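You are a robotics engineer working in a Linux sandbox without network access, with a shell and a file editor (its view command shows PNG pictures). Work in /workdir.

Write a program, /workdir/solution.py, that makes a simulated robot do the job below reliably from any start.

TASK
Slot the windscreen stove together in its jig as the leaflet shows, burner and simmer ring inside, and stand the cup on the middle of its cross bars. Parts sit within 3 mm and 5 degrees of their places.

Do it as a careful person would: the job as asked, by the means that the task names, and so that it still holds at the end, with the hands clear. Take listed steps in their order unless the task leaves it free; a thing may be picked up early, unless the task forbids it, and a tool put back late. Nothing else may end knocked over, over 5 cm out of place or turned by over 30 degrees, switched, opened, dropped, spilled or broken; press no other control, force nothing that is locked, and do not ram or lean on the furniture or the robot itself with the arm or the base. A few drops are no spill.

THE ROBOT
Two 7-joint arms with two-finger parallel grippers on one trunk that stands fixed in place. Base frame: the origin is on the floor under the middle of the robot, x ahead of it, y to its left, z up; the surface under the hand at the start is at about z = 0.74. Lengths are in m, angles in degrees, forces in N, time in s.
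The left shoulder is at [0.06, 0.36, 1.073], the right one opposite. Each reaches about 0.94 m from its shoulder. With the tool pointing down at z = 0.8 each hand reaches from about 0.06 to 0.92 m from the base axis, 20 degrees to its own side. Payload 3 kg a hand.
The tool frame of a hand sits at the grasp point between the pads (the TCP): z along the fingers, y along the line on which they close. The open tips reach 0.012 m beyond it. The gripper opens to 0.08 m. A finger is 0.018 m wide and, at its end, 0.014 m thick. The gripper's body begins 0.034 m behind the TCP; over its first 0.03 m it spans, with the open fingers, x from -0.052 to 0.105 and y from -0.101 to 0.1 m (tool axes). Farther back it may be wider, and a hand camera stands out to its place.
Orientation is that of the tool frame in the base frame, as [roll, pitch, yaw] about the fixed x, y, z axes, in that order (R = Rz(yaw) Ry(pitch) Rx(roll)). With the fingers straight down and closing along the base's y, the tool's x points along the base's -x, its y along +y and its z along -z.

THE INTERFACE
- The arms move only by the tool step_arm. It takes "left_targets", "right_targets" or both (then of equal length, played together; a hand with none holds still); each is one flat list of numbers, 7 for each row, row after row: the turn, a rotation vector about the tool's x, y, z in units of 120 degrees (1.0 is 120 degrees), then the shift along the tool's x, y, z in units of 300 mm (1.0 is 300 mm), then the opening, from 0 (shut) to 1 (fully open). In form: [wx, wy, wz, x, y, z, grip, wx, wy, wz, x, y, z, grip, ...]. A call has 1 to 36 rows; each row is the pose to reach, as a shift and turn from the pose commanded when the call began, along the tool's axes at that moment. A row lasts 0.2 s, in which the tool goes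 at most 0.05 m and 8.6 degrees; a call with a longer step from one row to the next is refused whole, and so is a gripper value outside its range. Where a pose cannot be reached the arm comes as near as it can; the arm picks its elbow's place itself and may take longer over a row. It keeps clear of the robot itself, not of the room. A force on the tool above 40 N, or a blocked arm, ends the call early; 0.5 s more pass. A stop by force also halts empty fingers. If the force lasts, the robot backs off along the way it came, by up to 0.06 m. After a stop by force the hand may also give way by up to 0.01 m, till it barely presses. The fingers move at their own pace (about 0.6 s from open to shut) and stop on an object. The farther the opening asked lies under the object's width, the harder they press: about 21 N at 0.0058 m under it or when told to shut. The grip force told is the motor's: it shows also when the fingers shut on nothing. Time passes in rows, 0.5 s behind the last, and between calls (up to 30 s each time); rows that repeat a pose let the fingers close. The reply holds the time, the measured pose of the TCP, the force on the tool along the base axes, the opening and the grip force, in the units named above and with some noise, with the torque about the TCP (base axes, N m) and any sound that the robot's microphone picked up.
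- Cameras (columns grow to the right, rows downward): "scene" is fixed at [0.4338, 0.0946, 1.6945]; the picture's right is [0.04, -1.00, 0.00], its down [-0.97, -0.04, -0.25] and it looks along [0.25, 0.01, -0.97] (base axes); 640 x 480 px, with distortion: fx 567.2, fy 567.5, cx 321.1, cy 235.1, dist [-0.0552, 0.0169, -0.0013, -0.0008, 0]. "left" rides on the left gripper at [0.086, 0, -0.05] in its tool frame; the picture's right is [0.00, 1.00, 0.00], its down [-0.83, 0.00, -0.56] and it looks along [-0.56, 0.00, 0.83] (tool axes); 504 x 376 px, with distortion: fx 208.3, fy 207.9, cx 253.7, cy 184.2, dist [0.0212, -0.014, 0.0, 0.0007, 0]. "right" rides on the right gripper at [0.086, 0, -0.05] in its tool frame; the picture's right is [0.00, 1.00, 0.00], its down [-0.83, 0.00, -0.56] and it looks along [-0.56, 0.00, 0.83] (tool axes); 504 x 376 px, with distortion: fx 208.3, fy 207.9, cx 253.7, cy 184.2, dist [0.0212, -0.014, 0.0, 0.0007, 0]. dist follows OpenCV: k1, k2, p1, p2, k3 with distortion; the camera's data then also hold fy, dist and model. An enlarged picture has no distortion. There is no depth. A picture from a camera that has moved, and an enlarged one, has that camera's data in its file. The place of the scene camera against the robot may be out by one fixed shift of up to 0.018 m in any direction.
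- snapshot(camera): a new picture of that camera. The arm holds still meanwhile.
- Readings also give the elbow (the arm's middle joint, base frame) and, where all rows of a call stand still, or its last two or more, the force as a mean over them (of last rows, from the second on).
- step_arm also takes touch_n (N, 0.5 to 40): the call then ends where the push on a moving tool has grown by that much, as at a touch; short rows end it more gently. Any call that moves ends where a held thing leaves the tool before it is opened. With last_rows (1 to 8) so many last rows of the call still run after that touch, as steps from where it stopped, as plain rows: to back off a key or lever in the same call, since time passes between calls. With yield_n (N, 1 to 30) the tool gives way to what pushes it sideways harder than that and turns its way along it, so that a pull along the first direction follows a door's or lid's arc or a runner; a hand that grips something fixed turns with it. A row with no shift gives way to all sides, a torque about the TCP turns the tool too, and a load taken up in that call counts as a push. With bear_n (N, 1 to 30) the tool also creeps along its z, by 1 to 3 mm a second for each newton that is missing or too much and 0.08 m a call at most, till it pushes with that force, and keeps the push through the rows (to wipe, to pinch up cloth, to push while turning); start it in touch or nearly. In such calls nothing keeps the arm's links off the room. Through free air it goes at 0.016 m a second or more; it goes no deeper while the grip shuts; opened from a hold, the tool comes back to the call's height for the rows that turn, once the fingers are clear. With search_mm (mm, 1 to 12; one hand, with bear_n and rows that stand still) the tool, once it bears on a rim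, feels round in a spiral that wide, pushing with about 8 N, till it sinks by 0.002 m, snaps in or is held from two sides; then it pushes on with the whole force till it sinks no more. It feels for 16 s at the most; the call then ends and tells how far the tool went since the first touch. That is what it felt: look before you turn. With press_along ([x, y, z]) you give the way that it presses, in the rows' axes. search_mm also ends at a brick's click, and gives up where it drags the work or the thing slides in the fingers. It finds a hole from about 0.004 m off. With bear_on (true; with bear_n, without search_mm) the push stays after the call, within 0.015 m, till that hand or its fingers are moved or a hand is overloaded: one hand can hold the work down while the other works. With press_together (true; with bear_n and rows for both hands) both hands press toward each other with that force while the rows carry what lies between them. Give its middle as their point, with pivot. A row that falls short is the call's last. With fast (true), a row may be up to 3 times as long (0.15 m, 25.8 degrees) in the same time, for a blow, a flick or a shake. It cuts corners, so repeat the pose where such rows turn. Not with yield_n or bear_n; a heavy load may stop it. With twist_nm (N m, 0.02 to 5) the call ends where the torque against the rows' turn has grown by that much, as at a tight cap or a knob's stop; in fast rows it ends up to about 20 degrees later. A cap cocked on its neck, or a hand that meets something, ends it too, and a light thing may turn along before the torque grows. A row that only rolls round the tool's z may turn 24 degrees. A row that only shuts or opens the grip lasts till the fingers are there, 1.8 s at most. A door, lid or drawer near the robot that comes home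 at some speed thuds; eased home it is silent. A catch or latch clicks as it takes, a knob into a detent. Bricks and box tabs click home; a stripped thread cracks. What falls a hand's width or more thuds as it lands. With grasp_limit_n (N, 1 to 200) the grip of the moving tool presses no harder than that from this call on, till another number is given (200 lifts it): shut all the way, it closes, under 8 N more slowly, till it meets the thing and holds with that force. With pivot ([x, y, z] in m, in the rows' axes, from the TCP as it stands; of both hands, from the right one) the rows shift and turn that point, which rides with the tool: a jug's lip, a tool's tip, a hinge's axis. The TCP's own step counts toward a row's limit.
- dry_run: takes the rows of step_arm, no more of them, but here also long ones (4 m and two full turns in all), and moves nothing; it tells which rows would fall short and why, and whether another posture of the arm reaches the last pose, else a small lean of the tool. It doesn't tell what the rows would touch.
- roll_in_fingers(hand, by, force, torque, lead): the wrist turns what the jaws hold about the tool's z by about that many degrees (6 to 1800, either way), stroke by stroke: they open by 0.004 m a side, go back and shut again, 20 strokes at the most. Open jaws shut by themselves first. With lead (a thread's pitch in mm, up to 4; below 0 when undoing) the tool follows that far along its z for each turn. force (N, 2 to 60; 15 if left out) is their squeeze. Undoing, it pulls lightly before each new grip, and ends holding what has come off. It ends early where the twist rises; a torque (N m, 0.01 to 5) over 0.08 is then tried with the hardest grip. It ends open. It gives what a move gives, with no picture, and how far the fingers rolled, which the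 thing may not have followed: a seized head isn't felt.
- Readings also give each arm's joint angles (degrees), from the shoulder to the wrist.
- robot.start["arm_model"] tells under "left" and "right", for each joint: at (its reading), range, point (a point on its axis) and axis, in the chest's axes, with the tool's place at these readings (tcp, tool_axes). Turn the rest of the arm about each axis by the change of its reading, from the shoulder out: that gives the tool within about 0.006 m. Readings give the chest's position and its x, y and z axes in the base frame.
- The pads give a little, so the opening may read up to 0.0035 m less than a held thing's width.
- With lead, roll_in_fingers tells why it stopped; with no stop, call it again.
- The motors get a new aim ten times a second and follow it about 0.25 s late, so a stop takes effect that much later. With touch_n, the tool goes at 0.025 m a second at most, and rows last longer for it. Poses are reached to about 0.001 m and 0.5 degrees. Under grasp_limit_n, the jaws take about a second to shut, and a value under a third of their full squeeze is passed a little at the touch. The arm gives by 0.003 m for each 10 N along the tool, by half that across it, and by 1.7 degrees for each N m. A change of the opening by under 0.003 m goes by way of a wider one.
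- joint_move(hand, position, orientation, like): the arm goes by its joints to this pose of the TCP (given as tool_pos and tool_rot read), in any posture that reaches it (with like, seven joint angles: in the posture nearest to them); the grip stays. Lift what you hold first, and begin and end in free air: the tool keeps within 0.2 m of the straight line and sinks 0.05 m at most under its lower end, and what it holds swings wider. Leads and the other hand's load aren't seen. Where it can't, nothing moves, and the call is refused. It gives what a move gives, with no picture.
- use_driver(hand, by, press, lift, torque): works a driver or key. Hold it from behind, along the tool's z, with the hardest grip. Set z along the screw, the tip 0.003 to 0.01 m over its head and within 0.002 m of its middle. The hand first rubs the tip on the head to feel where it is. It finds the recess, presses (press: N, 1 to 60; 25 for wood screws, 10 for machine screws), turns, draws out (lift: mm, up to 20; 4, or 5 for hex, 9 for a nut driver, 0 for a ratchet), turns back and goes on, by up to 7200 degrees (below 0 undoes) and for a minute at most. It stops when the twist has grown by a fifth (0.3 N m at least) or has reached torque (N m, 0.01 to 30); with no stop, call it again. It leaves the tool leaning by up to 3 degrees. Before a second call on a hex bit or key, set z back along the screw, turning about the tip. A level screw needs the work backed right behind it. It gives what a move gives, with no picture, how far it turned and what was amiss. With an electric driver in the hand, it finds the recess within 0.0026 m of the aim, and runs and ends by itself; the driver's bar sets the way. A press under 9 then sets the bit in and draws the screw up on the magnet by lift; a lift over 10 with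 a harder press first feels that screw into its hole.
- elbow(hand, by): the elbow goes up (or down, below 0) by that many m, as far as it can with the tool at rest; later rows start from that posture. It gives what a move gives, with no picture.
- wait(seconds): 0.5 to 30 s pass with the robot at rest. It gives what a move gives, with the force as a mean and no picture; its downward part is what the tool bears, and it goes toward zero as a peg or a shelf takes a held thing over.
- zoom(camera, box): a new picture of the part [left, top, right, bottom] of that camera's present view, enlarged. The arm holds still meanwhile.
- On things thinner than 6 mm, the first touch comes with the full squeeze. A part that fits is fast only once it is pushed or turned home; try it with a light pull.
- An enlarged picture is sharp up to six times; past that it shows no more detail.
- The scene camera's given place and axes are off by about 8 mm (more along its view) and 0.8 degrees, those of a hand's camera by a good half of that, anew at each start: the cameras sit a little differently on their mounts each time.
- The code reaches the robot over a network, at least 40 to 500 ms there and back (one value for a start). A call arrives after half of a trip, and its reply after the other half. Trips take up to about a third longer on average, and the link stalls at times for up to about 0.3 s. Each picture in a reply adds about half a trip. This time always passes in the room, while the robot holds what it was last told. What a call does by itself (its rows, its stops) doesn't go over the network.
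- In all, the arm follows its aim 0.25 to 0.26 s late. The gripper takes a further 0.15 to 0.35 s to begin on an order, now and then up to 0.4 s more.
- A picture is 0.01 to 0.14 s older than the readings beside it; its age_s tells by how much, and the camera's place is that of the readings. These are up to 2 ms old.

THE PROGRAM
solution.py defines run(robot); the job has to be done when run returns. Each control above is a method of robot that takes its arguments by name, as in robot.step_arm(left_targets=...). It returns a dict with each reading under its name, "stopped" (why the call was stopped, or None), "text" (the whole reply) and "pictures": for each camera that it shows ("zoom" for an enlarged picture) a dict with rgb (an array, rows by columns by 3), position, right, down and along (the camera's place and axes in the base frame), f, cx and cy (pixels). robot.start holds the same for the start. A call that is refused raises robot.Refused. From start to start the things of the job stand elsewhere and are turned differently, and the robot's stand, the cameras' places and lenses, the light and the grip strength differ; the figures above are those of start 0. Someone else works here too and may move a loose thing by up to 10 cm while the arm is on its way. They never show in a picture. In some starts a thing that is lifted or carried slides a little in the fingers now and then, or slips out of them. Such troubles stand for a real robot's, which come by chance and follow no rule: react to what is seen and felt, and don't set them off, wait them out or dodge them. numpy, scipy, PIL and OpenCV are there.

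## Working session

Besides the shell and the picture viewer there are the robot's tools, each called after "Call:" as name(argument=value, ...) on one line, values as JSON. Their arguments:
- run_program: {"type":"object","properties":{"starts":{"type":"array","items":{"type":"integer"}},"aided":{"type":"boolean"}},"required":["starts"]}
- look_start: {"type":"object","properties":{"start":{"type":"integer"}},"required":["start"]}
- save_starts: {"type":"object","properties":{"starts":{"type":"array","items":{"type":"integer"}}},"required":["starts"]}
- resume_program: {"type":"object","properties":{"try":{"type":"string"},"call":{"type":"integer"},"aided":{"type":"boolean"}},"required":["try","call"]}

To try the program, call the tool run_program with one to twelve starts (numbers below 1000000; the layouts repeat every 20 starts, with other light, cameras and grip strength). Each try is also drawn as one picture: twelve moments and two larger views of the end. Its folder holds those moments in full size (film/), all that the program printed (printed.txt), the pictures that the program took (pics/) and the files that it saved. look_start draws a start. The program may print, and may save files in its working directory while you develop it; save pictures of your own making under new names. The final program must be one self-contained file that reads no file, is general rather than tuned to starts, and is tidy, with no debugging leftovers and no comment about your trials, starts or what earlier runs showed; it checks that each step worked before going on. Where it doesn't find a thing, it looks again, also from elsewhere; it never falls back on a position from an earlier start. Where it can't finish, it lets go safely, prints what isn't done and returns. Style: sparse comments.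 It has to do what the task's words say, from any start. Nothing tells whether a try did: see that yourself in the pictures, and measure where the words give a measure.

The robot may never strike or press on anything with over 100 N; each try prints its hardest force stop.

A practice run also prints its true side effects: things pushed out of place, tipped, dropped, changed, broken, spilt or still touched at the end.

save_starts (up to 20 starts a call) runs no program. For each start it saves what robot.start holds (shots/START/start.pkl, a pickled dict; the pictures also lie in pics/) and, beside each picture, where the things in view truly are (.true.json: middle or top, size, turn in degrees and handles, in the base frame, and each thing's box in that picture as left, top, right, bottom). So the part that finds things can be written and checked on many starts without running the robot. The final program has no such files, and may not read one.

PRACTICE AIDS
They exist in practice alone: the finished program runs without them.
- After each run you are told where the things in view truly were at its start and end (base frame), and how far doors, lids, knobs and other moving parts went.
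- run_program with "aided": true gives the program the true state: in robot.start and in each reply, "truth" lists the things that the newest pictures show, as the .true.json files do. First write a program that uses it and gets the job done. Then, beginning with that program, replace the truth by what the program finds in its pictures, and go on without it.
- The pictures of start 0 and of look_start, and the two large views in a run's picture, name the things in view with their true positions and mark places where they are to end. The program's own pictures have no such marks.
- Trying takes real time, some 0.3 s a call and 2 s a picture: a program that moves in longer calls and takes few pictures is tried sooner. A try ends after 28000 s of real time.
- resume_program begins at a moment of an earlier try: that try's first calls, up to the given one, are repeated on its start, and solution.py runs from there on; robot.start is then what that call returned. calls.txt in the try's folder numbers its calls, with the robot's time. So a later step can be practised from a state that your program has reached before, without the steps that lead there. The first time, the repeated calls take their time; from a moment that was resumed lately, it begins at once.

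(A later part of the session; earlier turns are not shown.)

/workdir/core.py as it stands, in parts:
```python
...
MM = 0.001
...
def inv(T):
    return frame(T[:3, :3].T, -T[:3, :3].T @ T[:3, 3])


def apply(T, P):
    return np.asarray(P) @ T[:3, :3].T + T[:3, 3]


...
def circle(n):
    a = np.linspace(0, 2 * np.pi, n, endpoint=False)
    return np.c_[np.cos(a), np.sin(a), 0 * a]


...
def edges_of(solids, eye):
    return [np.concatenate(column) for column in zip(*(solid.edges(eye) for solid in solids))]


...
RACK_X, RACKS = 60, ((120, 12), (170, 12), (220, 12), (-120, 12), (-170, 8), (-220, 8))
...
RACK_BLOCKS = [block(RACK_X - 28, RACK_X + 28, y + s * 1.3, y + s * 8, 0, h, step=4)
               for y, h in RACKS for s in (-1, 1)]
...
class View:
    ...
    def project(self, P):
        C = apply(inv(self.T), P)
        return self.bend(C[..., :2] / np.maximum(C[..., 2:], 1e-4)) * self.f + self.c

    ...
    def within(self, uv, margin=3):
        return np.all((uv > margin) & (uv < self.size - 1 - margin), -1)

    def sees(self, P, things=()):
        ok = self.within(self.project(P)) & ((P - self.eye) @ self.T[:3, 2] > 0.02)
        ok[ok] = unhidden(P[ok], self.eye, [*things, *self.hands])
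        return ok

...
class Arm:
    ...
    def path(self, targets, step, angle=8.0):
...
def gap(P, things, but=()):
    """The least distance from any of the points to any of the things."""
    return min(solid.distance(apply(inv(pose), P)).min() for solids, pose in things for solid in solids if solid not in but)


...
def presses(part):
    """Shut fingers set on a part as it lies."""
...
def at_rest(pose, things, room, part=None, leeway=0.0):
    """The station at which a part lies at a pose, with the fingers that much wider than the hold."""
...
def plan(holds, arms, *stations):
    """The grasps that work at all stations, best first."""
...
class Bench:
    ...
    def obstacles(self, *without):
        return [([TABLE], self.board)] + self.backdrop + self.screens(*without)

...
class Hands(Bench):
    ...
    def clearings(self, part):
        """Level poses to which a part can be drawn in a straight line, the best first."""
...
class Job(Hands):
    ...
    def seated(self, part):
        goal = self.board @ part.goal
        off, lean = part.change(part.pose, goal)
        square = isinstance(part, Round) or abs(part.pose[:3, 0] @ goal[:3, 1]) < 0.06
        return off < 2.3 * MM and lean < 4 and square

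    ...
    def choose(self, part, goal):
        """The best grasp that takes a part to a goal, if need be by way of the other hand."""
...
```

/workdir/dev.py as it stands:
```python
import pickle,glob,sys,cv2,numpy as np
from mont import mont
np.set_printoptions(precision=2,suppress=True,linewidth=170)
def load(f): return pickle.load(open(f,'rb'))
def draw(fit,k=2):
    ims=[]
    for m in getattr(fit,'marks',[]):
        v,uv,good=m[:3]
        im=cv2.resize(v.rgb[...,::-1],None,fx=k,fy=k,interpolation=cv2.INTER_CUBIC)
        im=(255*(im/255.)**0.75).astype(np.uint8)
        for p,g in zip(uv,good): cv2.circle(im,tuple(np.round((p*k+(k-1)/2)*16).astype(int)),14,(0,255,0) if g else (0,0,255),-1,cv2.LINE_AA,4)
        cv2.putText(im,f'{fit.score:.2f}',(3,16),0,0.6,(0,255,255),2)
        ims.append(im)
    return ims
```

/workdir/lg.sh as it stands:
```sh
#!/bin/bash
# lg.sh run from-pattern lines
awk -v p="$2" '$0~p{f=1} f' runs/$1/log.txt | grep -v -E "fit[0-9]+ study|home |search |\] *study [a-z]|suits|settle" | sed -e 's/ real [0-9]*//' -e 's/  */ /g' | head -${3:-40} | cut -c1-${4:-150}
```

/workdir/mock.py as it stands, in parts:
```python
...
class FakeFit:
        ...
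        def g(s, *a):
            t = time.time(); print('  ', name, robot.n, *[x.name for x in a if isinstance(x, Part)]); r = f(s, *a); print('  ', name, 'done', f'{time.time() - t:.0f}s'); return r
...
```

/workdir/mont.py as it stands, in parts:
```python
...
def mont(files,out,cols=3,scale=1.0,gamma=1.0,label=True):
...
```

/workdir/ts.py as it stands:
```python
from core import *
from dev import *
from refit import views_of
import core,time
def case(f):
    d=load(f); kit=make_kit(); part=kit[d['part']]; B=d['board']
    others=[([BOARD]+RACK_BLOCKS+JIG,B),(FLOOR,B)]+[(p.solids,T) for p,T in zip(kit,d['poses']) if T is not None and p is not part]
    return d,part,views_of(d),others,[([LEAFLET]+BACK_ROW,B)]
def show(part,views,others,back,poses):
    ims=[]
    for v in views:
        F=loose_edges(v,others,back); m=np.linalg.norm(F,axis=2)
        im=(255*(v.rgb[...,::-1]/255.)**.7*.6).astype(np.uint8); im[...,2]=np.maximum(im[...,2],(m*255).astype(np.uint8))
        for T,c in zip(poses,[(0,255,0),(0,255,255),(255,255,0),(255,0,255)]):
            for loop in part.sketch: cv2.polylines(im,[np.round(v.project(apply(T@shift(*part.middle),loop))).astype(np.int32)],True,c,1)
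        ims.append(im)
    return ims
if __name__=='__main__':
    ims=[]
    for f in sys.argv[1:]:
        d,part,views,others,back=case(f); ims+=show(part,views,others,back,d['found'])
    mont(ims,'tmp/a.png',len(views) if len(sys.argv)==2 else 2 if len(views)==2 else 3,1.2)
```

```bash
cd /workdir; ./lg.sh 021_start44 "FORCED" 44 140 | grep -v follow_board; grep -E "fit[0-9]+ study" runs/021_start33/log.txt | awk '$1=="[269]"' | cut -c1-140
```

```text
[203] FORCED DROP brass cross bar at [16.7 -42.7 130.3 99.6 -149.7 -0.2]
[204] TRUTH brass simmer ring [-1.0 0.0 27.5] 0 129.0
[204] TRUTH silver side wall [1.1 -47.0 34.5] 2 0.0
[204] TRUTH silver side wall [1.9 46.0 34.5] 0 0.0
[204] TRUTH black end wall [-45.0 -1.0 34.5] 2 -91.0
[204] TRUTH black end wall [48.0 0.1 34.5] 2 89.0
[204] TRUTH brass cross bar [15.0 -14.9 46.5] 53 45.0
[205] TROUBLE forced drop [0.08, 0.0]
[205] recover brass cross bar t 308.4
[221] study -> [60.3 20.3 20.3 49.7 72.1 52.3]
[225] study -> [64.3 18.9 -2.1 61.3 61.2 73.3]
[229] study -> [48.0 -0.7 35.1 -1.8 -1.8 89.4]
[233] study -> [-44.4 -0.8 34.1 -1.5 1.5 -90.5]
[237] study -> [-1.5 0.8 28.7 6.3 5.4 -35.7]
[241] study -> False
[250] study -> False
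[261] study -> False
[261] build_in simmer ring t 408.8
[265] study -> [-1.1 0.6 28.4 0.7 1.5 -35.8]
[265] build_in brass cross bar t 419.2
[269] study -> [64.8 18.3 -2.4 61.3 61.8 73.0]
[269] choose -> None
[269] drag brass cross bar t 426.5
[269] TROUBLE there is no way to take the brass cross bar [0.08, 0.08]
[269] recover brass cross bar t 426.5
[283] study -> [48.3 -0.7 34.4 -1.3 -1.4 89.4]
[287] study -> [-44.9 -0.9 34.5 -1.9 2.0 -90.6]
[291] study -> [-1.5 0.6 29.3 0.0 1.6 -35.7]
[291] build_in second end wall t 489.2
[295] study -> [48.3 -0.5 34.1 0.9 -1.1 -90.7]
[296] choose -> right h89 lean 0 span 2 n2 tip [0.0 0.0 -28.0] z [0.0 0.0 -1.0] cost 2.1
[298] fit144 confirm 0.91 m77 0.91/272 d [-0.3 -1.1 0.1 -0.0 -0.2 0.3] mid [47.9 -0.1 34.3 -0.2 -0.2 -90.5]
[299] TRUTH brass simmer ring [-1.0 1.0 27.5] 0 129.0
[299] TRUTH silver side wall [3.9 46.0 34.5] 0 0.0
[299] TRUTH black end wall [-44.0 -1.0 34.5] 2 -91.0
[299] TRUTH black end wall [49.0 -0.9 34.5] 2 89.0
[299] TRUTH brass cross bar [15.0 -14.9 45.5] 56 44.0
[300] TRUTH silver side wall [2.1 -47.0 34.5] 2 0.0
[300] TRUTH black end wall [49.0 0.1 34.5] 2 89.0
[300] TRUTH brass cross bar [16.0 -14.9 46.5] 59 46.0
[269]   fit83 study 0.96 m120 0.92/188 0.99/187 d [-0.2 0.6 0.0 -2.8 -0.1 -0.5] mid [-0.0 0.6 67.1 -2.8 0.0 -0.5]
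[269]   fit84 study 0.90 m97 0.84/179 0.97/179 d [-0.8 3.0 2.2 -3.7 -2.5 2.1] mid [0.3 -1.7 65.5 -1.9 2.0 -3.1]
[269]   fit85 study 0.85 m78 0.86/161 0.84/170 d [0.5 -2.7 2.2 2.8 0.3 -0.3] mid [0.8 -5.7 62.6 4.1 0.0 175.9]
[269]   fit86 study 0.81 m61 0.58/140 0.84/154 d [0.6 -1.0 1.3 2.2 0.7 0.4] mid [1.6 -10.9 59.2 5.2 -5.4 174.4]
[269]   fit87 study 0.75 m62 0.69/204 0.79/210 d [0.8 2.4 -1.8 3.5 -2.0 -1.5] mid [0.2 -2.3 65.1 -5.7 -177.4 2.6]
[269]   fit88 study 0.74 m55 0.74/174 0.74/193 d [-0.2 -1.4 -1.4 -1.7 -0.2 0.7] mid [0.9 -6.9 61.8 -178.7 6.9 4.8]
[269]   fit89 study 0.73 m45 0.68/141 0.73/175 d [-0.3 -0.1 -0.7 -1.4 0.4 -0.3] mid [1.7 -11.7 58.5 -175.4 8.6 5.6]
```

```bash
cd /workdir; sed -n 1,200p mock.py | cut -c1-200; cat t18.py | head -30
```

```text
"""Kinematic stand-in for flow tests: python3 mock.py START [event=call ...]"""
import sys, core, time
from core import *
from t13 import setup, load
EV = dict(a.split('=') for a in sys.argv[2:])
class Refused(Exception): pass
class Mock:
    Refused = Refused
    def __init__(s, i):
        s.start = load(f'shots/{i}/start.pkl'); arms, s.board, s.kit = setup(i)
        s.T = {a.side: a.pose for a in arms}; s.w = {a.side: .08 for a in arms}; s.held = {}; s.t = 0; s.n = 0; s.pics = 0; s.grabs = 0
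        s.rng = np.random.default_rng(0)
    def reply(s, stopped=None):
        s.n += 1; r = dict(stopped=stopped, text='', t=s.t)
        for h, T in s.T.items():
            r.update({h + '_tool_pos': T[:3, 3] + s.rng.normal(size=3) * 2e-4, h + '_tool_rot': Rot.from_matrix(T[:3, :3]).as_euler('xyz', degrees=True), h + '_width': s.w[h], h + '_ft_force': [0, 0, 
        return r
    def dry_run(s, **k): return dict(text='every row is in reach')
    def wait(s, seconds): return s.reply()
    def rest(s, p):
        T = levelled(p, p.pose, 0 if isinstance(p, Plate) else .6); x, y, _ = apply(inv(s.board) @ T, p.middle)
        z = BOARD_Z if abs(x) < .14 and abs(y) < .26 else .74
        p.pose = shift(z=z - apply(T, p.points)[:, 2].min()) @ T
    def step_arm(s, touch_n=None, bear_n=None, press_along=None, **k):
        key = next(x for x in k if 'targets' in x); h = key.split('_')[0]; rows = np.array(k[key]).reshape(-1, 7); T0 = last = s.T[h]
        assert 1 <= len(rows) <= 36
        for i, r in enumerate(rows):
            T = T0 @ twist(np.r_[r[3:6] * .3, r[:3] * np.radians(120)]); d, a = apart(last, T); before, last = last, T
            assert d <= .0501 and a <= 8.61 and 0 <= r[6] <= 1, (d, a, r[6])
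            s.t += max(.2, d / .025 if touch_n else 0); s.T[h] = T
            P = apply(T, hand_skin(round(s.w[h], 3)))
            if h in s.held: P = np.r_[P, apply(T @ s.held[h][1], s.held[h][0].points)]
            if bear_n:
                p = min(s.kit, key=lambda p: np.linalg.norm(p.centre - before[:3, 3])); p.pose = shift(*(T - before)[:2, 3]) @ p.pose
                if i == len(rows) - 1: s.rest(p)
                continue
            things = [([BOARD, TABLE, LEAFLET] + BACK_ROW + RACK_BLOCKS, s.board)] + [(p.solids, p.pose) for p in s.kit if not any(p is q[0] for q in s.held.values()) and (h not in s.held or not touch
            if h in s.held and not touch_n: P = P[:len(hand_skin(round(s.w[h], 3)))]
            o = 'left' if h == 'right' else 'right'
            things.append((HAND_BODY + fingers(s.w[o]), s.T[o]))
            near = [(q, pose) for q, pose in things if min(x.distance(apply(inv(pose), T[:3, 3])) for x in q) < .2]
            g = gap(P, near) if near else 1
            if g < -3e-4 and touch_n and (h not in s.held or g < -1.5e-3): s.T[h] = before if d < 2e-3 else T; return s.reply('touch')
            if g < -1e-3 and not touch_n and r[6] * .08 >= s.w[h] - 1e-3 - (h in s.held): print('   HIT', s.n, h, round(g / MM, 1))
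            if h in s.held:
                p, rel, w = s.held[h]
                if o not in s.held or s.held[o][0] is not p: p.pose = T @ rel
                seat = apply(s.board @ p.goal, p.middle) - p.centre
                if touch_n and np.linalg.norm(seat[:2]) < .004 and seat[2] > 3e-4: return s.reply('touch')
                if r[6] * .08 > w:
                    del s.held[h]; s.w[h] = r[6] * .08
                    if o in s.held and s.held[o][0] is p: continue
                    if np.linalg.norm(p.centre - apply(s.board @ p.goal, p.middle)) < .004: p.pose = shift(z=(s.board @ p.goal)[2, 3] - p.pose[2, 3]) @ p.pose
                    else: s.rest(p)
                elif EV.get('drop') == str(s.grabs) and T[2, 3] > .83 and len(rows) > 4 and i and not touch_n:
                    del s.held[h]; s.w[h] = 0; EV.pop('drop'); xy = eval(EV.get('at', '(-.09,.15)'))
                    R = turn(Z, float(EV.get('yaw', 30))) @ turn(X, float(EV.get('roll', 90 if isinstance(p, Plate) else 0))) @ shift(*-p.middle)
                    z = 0 if abs(xy[0]) < .14 and abs(xy[1]) < .26 else -.012
                    p.pose = s.board @ shift(*xy, z - apply(R, p.points)[:, 2].min()) @ R
                    return s.reply('the held thing left the tool')
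            else:
                if r[6] == 0 and s.w[h] > 0:
                    s.w[h] = 0
                    for p in s.kit:
                        line = apply(inv(p.pose) @ T, [[x, y, z] for y in np.arange(-.04, .04, .0005) for z in (0, .006, .0115) for x in (-.008, 0, .008)])
                        hit = (np.min([q.distance(line) for q in p.solids], 0) < 4e-4).reshape(-1, 9).any(1)
                        if hit.any() and s.lastw > .003:
                            w = (np.ptp(np.nonzero(hit)[0]) - 1) * .0005; s.held[h] = (p, inv(T) @ p.pose, w); s.w[h] = w; s.grabs += 1
                    if EV.get('v'): print('   grip', h, s.w[h], apply(T, [0, 0, TIP]) / MM, T[:3, 2], min((p.centre / MM for p in s.kit), key=lambda c: np.linalg.norm(c - T[:3, 3] / MM)))
                else: s.w[h] = s.lastw = r[6] * .08
        s.t += .6
        return s.reply()
    def snapshot(s, camera): s.pics += 1; return dict(pictures={camera: dict(s.start['pictures'][camera])})
    def zoom(s, camera, box):
        s.pics += 1; assert 0 <= box[0] < box[2] <= 504 and 0 <= box[1] < box[3] <= 376, box
        p = dict(s.start['pictures'][camera]); k = 504 / (box[2] - box[0])
        p.update(f=p['f'] * k, fy=p['f'] * k, cx=(p['cx'] - box[0]) * k, cy=(p['cy'] - box[1]) * k, dist=None); return dict(pictures={'zoom': p})
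robot = Mock(int(sys.argv[1])); J = []
class FakeFit:
    def __init__(s, views, solids, start, sigma, about=None, others=()):
        s.views = views; s.count = 0; k = next((i for i, p in enumerate(J[0].kit) if p.solids is solids), None); s.covariance = np.eye(6) * 1e-8
        true = robot.board if k is None else robot.kit[k].pose; mid = np.zeros(3) if k is None else robot.kit[k].middle
        if k is not None:
            n = 2 if isinstance(robot.kit[k], Plate) else 360
            true = min((true @ turn(Z, 360 / n * i) for i in range(n)), key=lambda T: apart(T, start)[1])
        ok = np.linalg.norm(apply(true, mid) - apply(start, mid)) < 3.5 * MM * max(sigma[:3]) and apart(true, start)[1] < 3 * max(sigma[3:]) + .5
        ok = ok and any(v.within(v.project(apply(true, mid))) for v in views)
        s.T, s.score, s.merit = (true, .8, 50) if ok else (start, .1, -50)
core.Fit = FakeFit; core.plausible = lambda *a, **k: True
def fake_search(part, pool, views, things, backdrop=()):
    p = robot.kit[J[0].kit.index(part)]
    return [p.pose if np.linalg.norm(pool[:, :3, 3] - p.centre, axis=1).min() < .01 else pool[0] @ shift(*-part.middle)]
core.search = fake_search
def sightings(self, part, view):
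    p = robot.kit[self.kit.index(part)]
    return [(0, p.centre + [.005, .005, 0])] if view.within(view.project(p.centre)) else []
core.Bench.sightings = sightings
init = Job.__init__
def init2(self, r): J.append(self); init(self, r)
Job.__init__ = init2
ti = Trouble.__init__
Trouble.__init__ = lambda self, *a: (print('   trouble:', robot.n, *a), ti(self, *a))[1]
for name in ('set_aside', 'recover', 'hand_over', 'drag', 'lay_down'):
    def wrap(f, name=name):
        def g(s, *a):
            t = time.time(); print('  ', name, robot.n, *[x.name for x in a if isinstance(x, Part)]); r = f(s, *a); print('  ', name, 'done', f'{time.time() - t:.0f}s'); return r
        return g
    setattr(Job, name, wrap(getattr(Job, name)))
if __name__ == '__main__':
    t0 = time.time(); core.run(robot)
    print(sys.argv[1:], 'calls', robot.n, 'pics', robot.pics, 'sim', round(robot.t), 'real', round(time.time() - t0), 'off', [round(float(np.linalg.norm(p.centre - apply(robot.board @ q.goal, p.middle
import sys; sys.argv=['x','18']
from mock import *
j=Job(robot); j.board=robot.board
for p,q in zip(j.kit,robot.kit): p.pose=q.pose.copy()
j.kit[0].pose=j.board@j.kit[0].goal; j.kit[0].placed=True
ring=j.kit[1]; print(ring.centre-j.board[:3,3]); goal=j.board@ring.goal
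for ph in (0,5,10):
  ring.pose=ring.pose@turn(Z,5); t=time.time()
  take,put=j.stations(ring,goal)
  for g in itertools.islice(plan(top_holds(ring),j.arms,take),10):
    W=ring.pose@g.tools[0]; print(g.arm.side,f'{g.arm.coordinates(W)[0][5]:.0f} off {g.arm.coordinates(W)[1]:.0f} lean {between(-Z,W[:3,2]):.0f} tip {apply(g.tools[0],[0,0,TIP])[2]/MM:.1f} strain {g.arm.strain(W):.1f} cost {g.cost:.1f}')
  print(time.time()-t)
t=time.time(); C=j.clearings(ring); print(len(C),time.time()-t,[((apply(T,ring.middle)-ring.centre)/MM).round() for T in C[:40:4]])
things=j.obstacles(ring); t=time.time()
for g in itertools.islice(plan(presses(ring),j.arms,at_rest(ring.pose,things,0)),10):
    W=ring.pose@g.tools[0]; print(g.arm.side,f'{g.arm.coordinates(W)[0][5]:.0f} lean {between(-Z,W[:3,2]):.0f} cost {g.cost:.1f}')
print(time.time()-t)
```

```bash
cd /workdir; cat > tq.py <<'E'
"""state of a logged fit as a Job:  state(run, fitfile)"""
import sys,time
_a=sys.argv; sys.argv=['x','18']
from mock import *
sys.argv=_a
def state(f):
    d=load(f); j=Job(robot); j.board=d['board']
    for p,T in zip(j.kit,d['poses']): p.pose=T
    p=j.kit[d['part']]; p.pose=d['T']
    for q in j.kit: q.placed=q.pose is not None and j.seated(q)
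    return j,p
def rel(j,p,T): return (apply(inv(j.board)@T,p.middle)/MM).round()
if __name__=='__main__':
    j,p=state(sys.argv[1]); print(p.name,rel(j,p,p.pose),[(q.name,rel(j,q,q.pose)) for q in j.kit if q.pose is not None and isinstance(q,Round)])
    t=time.time(); g=j.choose(p,j.board@p.goal); print('choose',g and g.cost,time.time()-t)
    t=time.time(); C=j.clearings(p); print(len(C),time.time()-t,[rel(j,p,T).tolist() for T in C[:40:4]])
    things=j.obstacles(p); t=time.time()
    print([round(g.cost,1) for g in itertools.islice(plan(presses(p),j.arms,at_rest(p.pose,things,0)),10)],time.time()-t)
E
grep -E "^\[(120|269)\].*fit" runs/021_start38/log.txt | cut -c1-80; f=$(grep -E "^\[120\].*fit" runs/021_start38/log.txt | head -1 | sed -e 's/.*fit\([0-9]*\).*/\1/'); OMP_NUM_THREADS=1 python tq.py runs/021_start38/f0$f.pkl; ./lg.sh 021_start47 FORCED 30 130 | grep -v follow
```

```text
[120]   fit44 study 0.80 m175 0.76/415 0.83/467 d [0.3 -0.0 0.0 0.1 -0.1 -0.1] m
first side wall [  3. -69.  12.] [('burner', array([ 0., -1., 18.])), ('simmer ring', array([ 1.,  1., 29.])), ('cup', array([ -69., -222.,   32.]))]
choose None 3.223112106323242
0 0.46265578269958496 []
[np.float64(0.5), np.float64(0.6), np.float64(0.7), np.float64(0.9), np.float64(1.0), np.float64(1.0), np.float64(1.1), np.float64(1.2), np.float64(1.2), np.float64(1.2)] 2.6671066284179688
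[ 43] FORCED DROP burner at [49.9 184.2 135.3 -135.5 -95.1 -24.9]
[ 44] TRUTH blue jet burner [23.5 194.8 25.6] 90 -179.0
[ 44] TRUTH silver side wall [60.5 169.7 32.6] 0 0.0
[ 44] TRUTH black end wall [60.6 219.7 32.6] 0 0.0
[ 45] TRUTH blue jet burner [11.5 193.8 25.6] 90 -179.0
[ 45] TROUBLE forced drop [0.0, 0.08]
[ 45] recover burner t 92.3
[ 62] study -> [12.1 194.9 24.0 89.9 15.7 -11.3]
[ 62] build_in burner t 117.8
[ 66] study -> [11.8 194.3 24.0 88.5 14.5 -12.3]
[ 66] choose -> None
[ 66] drag burner t 125.4
[ 69] fit52 confirm 0.65 m8 0.64/144 d [0.3 0.1 0.5 -0.2 -0.3 0.0] mid [12.0 193.8 24.0 88.3 14.3 -12.5]
[ 70] step_arm left 31 {'touch_n': 2.5} F [0.1, -0.3, 0.2] w 0.0 t 158.6 ['stopped in row 26 (left hand): touch']
[ 70] TRUTH blue jet burner [11.5 193.8 24.6] 90 -179.0
[ 71] BEAR t: 164.1 | left_tool_pos: [0.5842, 0.2345, 0.8034] | left_tool_rot: [179.9, -0.2, 90.0] | left_ft_force: [-1.0, 0.1, -1
[ 71] TRUTH blue jet burner [-17.5 193.9 24.5] 90 1.0
[ 76] study -> [-17.1 194.6 23.5 89.7 11.1 -9.7]
[ 76] choose -> None
[ 76] drag burner t 172.4
[ 79] fit62 confirm 0.72 m17 0.70/188 d [-0.2 -0.8 0.5 -0.9 -0.3 0.0] mid [-17.5 194.1 23.1 88.8 11.0 -9.8]
[ 80] step_arm left 31 {'touch_n': 2.5} F [-0.4, -0.6, -0.1] w 0.0001 t 213.8 ['stopped in row 26 (left hand): touch']
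[ 81] BEAR t: 217.5 | left_tool_pos: [0.5832, 0.2344, 0.8118] | left_tool_rot: [179.8, 0.1, 90.0] | left_ft_force: [-0.4, 0.6, 1.7
[ 81] TRUTH blue jet burner [-40.5 193.9 24.5] 90 1.0
[ 82] TRUTH blue jet burner [-36.5 193.9 25.5] 90 1.0
[ 86] study -> [-36.3 194.1 24.2 76.3 -58.6 59.3]
[ 86] choose -> None
[ 86] drag burner t 225.3
```

```bash
cd /workdir; ./lg.sh 021_start47 "^. 8[6-9]" 50 130 | grep -v -E "follow|BEAR|step_arm|confirm"; cat > tmp/t.py <<'E'
import sys; sys.path.insert(0,'/workdir')
from tq import *
j,part=state('runs/021_start38/f044.pkl'); things=j.obstacles(part)
P = apply(part.pose, part.points[::2]) + Z * MM
print(gap(P,things)/MM)
for way in circle(16):
    print(way[:2].round(1),[round(gap(P+way*d,things)/MM,1).item() for d in np.arange(.004,.1,.008)])
E
python tmp/t.py
```

```text
[ 86] study -> [-36.3 194.1 24.2 76.3 -58.6 59.3]
[ 86] choose -> None
[ 86] drag burner t 225.3
[ 90] TRUTH blue jet burner [-36.5 193.9 24.5] 90 1.0
[ 91] TRUTH blue jet burner [-48.5 193.9 24.5] 90 1.0
[ 96] study -> [-35.9 194.5 24.5 89.2 7.0 -5.9]
[ 96] choose -> None
[ 96] drag burner t 276.9
[102] TRUTH blue jet burner [-39.5 193.9 25.5] 90 1.0
[106] study -> [-39.4 193.7 24.3 86.0 27.5 -27.9]
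[106] TROUBLE there is no way to take the burner [0.08, 0.08]
[106] recover burner t 327.3
[112] build_in burner t 336.3
[116] study -> [-39.5 194.6 24.1 87.0 28.6 -27.0]
[116] choose -> None
[116] drag burner t 343.6
[121] TRUTH blue jet burner [-46.5 193.9 24.5] 90 1.0
[126] study -> [-45.4 194.4 23.6 87.2 27.2 -25.6]
[126] choose -> None
[126] drag burner t 394.6
[131] TRUTH blue jet burner [-56.5 193.9 24.5] 90 1.0
[132] TRUTH blue jet burner [-55.5 193.9 24.5] 90 1.0
[136] study -> [-55.4 193.7 23.7 86.3 26.2 -26.5]
[138] choose -> right h93 lean 31 span 48 n1 tip [5.7 -5.7 -15.0] z [0.6 -0.6 -0.5] cost 6.9
[143] grip -> right width 47.8 of 48.0
[144] TRUTH blue jet burner [-55.5 194.9 41.5] 90 1.0
[144] hand_over t 491.9
[145] TRUTH blue jet burner [-55.5 194.9 40.5] 90 1.0
[146] TRUTH blue jet burner [-172.9 -41.9 221.5] 120 -12.0
[147] TRUTH blue jet burner [-172.9 -40.9 221.5] 120 -12.0
[150] TRUTH blue jet burner [-173.9 -40.9 221.5] 120 -12.0
[150] fit107 measure 0.81 m75 0.38/146 0.95/204 d [-1.5 -0.4 0.2 -0.6 -1.1 -0.6] mid [-172.9 -40.7 221.5 113.6 40.9 -14.6]
[151] TRUTH blue jet burner [-173.9 -41.9 221.5] 120 -12.0
0.7439571987218896
[1. 0.] [0.7, 0.7, 0.7, 0.7, 0.8, 0.8, 0.8, 0.8, 0.8, 0.8, 0.8, 0.8]
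[0.9 0.4] [0.7, 0.7, 0.7, -1.0, -1.1, -3.4, -6.4, -7.2, -7.2, -5.2, -2.0, -2.0]
[0.7 0.7] [0.7, 0.2, -1.1, -6.4, -6.7, -6.7, -6.7, -10.2, -12.9, -12.8, -12.7, -12.5]
[0.4 0.9] [0.7, -0.5, -5.2, -6.8, -6.8, -7.2, -12.2, -13.0, -13.0, -13.0, -9.9, -8.3]
[0. 1.] [0.7, -0.6, -6.7, -6.8, -6.8, -10.3, -12.9, -12.9, -12.9, -11.4, -3.5, -1.8]
[-0.4  0.9] [0.7, -0.5, -5.2, -6.8, -6.9, -7.0, -12.2, -12.8, -12.8, -12.7, -9.9, -7.8]
[-0.7  0.7] [0.7, 0.1, -1.0, -6.6, -6.9, -6.9, -7.0, -7.0, -11.4, -12.7, -12.6, -12.5]
[-0.9  0.4] [0.7, 0.7, 0.7, -0.2, -1.3, -3.7, -6.8, -7.0, -8.4, -7.8, -4.2, -1.7]
[-1.  0.] [0.7, 0.7, 0.7, 0.7, 0.7, 0.7, 0.7, 0.7, 0.7, 0.7, 0.7, 0.7]
[-0.9 -0.4] [0.7, 0.7, 0.7, 0.7, 0.7, 0.7, -0.0, -0.7, 0.7, 0.7, 0.7, 0.7]
[-0.7 -0.7] [0.7, 0.7, -1.4, -2.0, -2.0, -0.7, -0.5, -1.0, 0.2, -0.8, 0.7, 0.7]
[-0.4 -0.9] [0.7, 0.7, -3.3, -3.1, -3.2, -2.6, -2.9, -1.0, -0.3, -0.6, -0.9, -0.7]
[-0. -1.] [0.7, 0.7, -2.1, -3.1, -3.3, -3.1, -2.2, -0.3, -3.2, -2.9, -2.4, -1.9]
[ 0.4 -0.9] [0.7, 0.7, -3.3, -3.2, -3.1, -3.2, -3.3, -0.9, -0.2, -2.4, -3.1, -2.2]
[ 0.7 -0.7] [0.7, 0.7, -1.5, -2.2, -2.9, -3.3, -3.3, -0.7, -0.9, -0.8, -0.9, -2.6]
[ 0.9 -0.4] [0.7, 0.7, 0.7, 0.7, -1.2, -3.0, -2.6, -2.6, -3.0, -2.6, -3.2, -2.9]
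```

```bash
cd /workdir; grep -E "^\[(221|225)\]" runs/021_start44/log.txt | cut -c1-150; n=$(grep -E "^\[221\].*search" runs/021_start44/log.txt | awk '{print $3}'); python ts.py runs/021_start44/s00$n.pkl
```

```text
[221]   search 4 brass cross bar 245000 3.0s
[221]   fit57 study 0.56 m3 0.74/83 0.03/39 0.61/93 d [-1.4 -1.5 0.3 0.3 -0.4 1.3] mid [60.3 20.3 20.3 49.7 72.1 52.3]
[221]   fit58 study 0.56 m1 0.74/84 0.04/45 0.62/98 d [-0.8 -1.7 0.3 0.4 -0.3 1.0] mid [60.2 20.4 20.5 50.1 72.6 51.8]
[221]   fit59 study 0.51 m-9 0.70/88 0.02/60 0.61/105 d [0.7 -2.3 -0.4 -0.8 -0.3 -0.7] mid [60.4 20.6 19.2 53.2 -85.2 -51.2]
[221]   fit60 study 0.50 m-14 0.68/105 0.11/74 0.59/128 d [0.9 -1.9 -0.4 -0.7 -0.2 -1.0] mid [60.3 20.2 20.4 53.3 -84.8 -51.8]
[221]  study -> [60.3 20.3 20.3 49.7 72.1 52.3]
[221]  study brass cross bar [60.3 20.3 20.3] 0.035 2 t 333.4 real 565
[225]   fit61 study 0.23 m-70 0.03/83 0.34/199 d [-2.1 -2.2 3.1 -0.2 2.7 0.7] mid [63.4 17.4 19.4 49.0 74.1 54.4]
[225]   fit62 study 0.23 m-77 0.07/102 0.35/217 d [3.1 -1.8 -3.9 -0.2 3.4 -0.7] mid [64.1 16.6 20.3 55.6 -82.1 -50.0]
[225]   search 5 brass cross bar 32250 0.6s
[225]   fit63 study 0.73 m22 0.72/64 0.73/99 d [0.2 0.3 -0.9 -0.3 0.2 -0.2] mid [64.3 18.7 -1.8 75.7 -78.0 -63.5]
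[225]   fit64 study 0.75 m22 0.71/60 0.73/91 d [0.5 0.4 -0.8 -0.3 0.4 -0.4] mid [64.3 18.5 -1.9 75.5 -78.3 -62.9]
[225]   fit65 study 0.67 m15 0.63/71 0.67/99 d [0.7 0.1 -0.7 -0.2 0.4 -0.7] mid [64.1 19.5 -1.1 72.6 -74.7 -65.9]
[225]   fit66 study 0.80 m23 0.81/61 0.72/72 d [-0.0 0.1 0.9 0.1 0.2 1.0] mid [64.3 18.9 -2.1 61.3 61.2 73.3]
[225]   fit67 study 0.79 m19 0.79/51 0.74/60 d [0.1 0.0 0.9 0.2 0.4 0.9] mid [64.4 19.0 -2.3 60.6 61.4 72.8]
[225]   fit68 study 0.78 m20 0.81/60 0.70/68 d [-0.6 0.0 0.7 0.0 0.5 1.3] mid [64.2 19.5 -1.2 64.5 64.5 71.4]
[225]  study -> [64.3 18.9 -2.1 61.3 61.2 73.3]
[225]  study second end wall [45.2 0.6 34.8] 0.035 1 t 345.6 real 575
```

View /workdir/tmp/a.png

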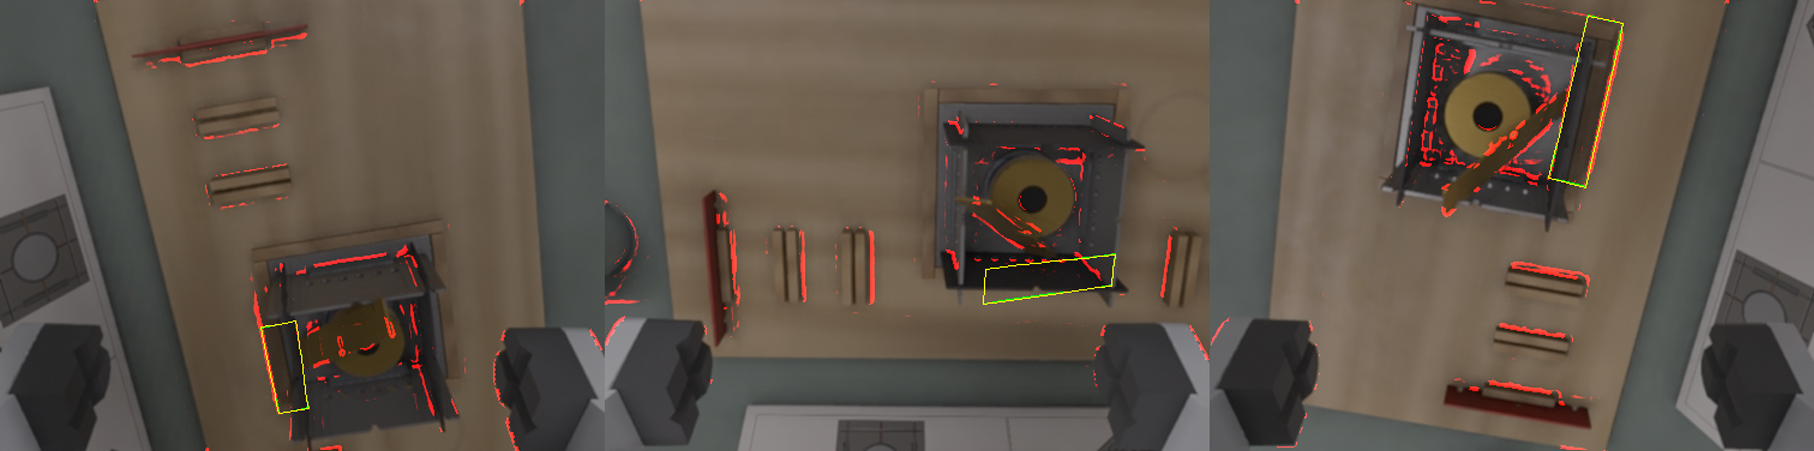

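```bash
cd /workdir; cat > tmp/t.py <<'E'
import sys; sys.path.insert(0,'/workdir')
from ts import *
ims=[]
for f in ('runs/021_start44/s004.pkl',):
    d,part,views,others,back=case(f); B=d['board']
    for v in views:
        for y,h in RACKS[:1]+RACKS[3:5]:
            c=apply(B,np.array([60,y,5])*MM); uv=v.project(c)
            if not v.within(uv,35): continue
            k=6; x0,y0=(uv-35).astype(int); im=cv2.resize(v.rgb[y0:y0+70,x0:x0+70,::-1],None,fx=k,fy=k,interpolation=cv2.INTER_CUBIC); im=(255*(im/255.)**.7).astype(np.uint8)
            P,D,N,W=edges_of(RACK_BLOCKS,apply(inv(B),v.eye)); ok=v.sees(apply(B,P+N*2e-4),others)
            for p in v.project(apply(B,P[ok])): cv2.circle(im,tuple(((p-[x0,y0]+.5)*k).astype(int)),1,(0,255,0),-1)
            ims.append(im)
mont(ims[:4],'tmp/a.png',4,1)
E
python tmp/t.py
```

```text
(no output)
```

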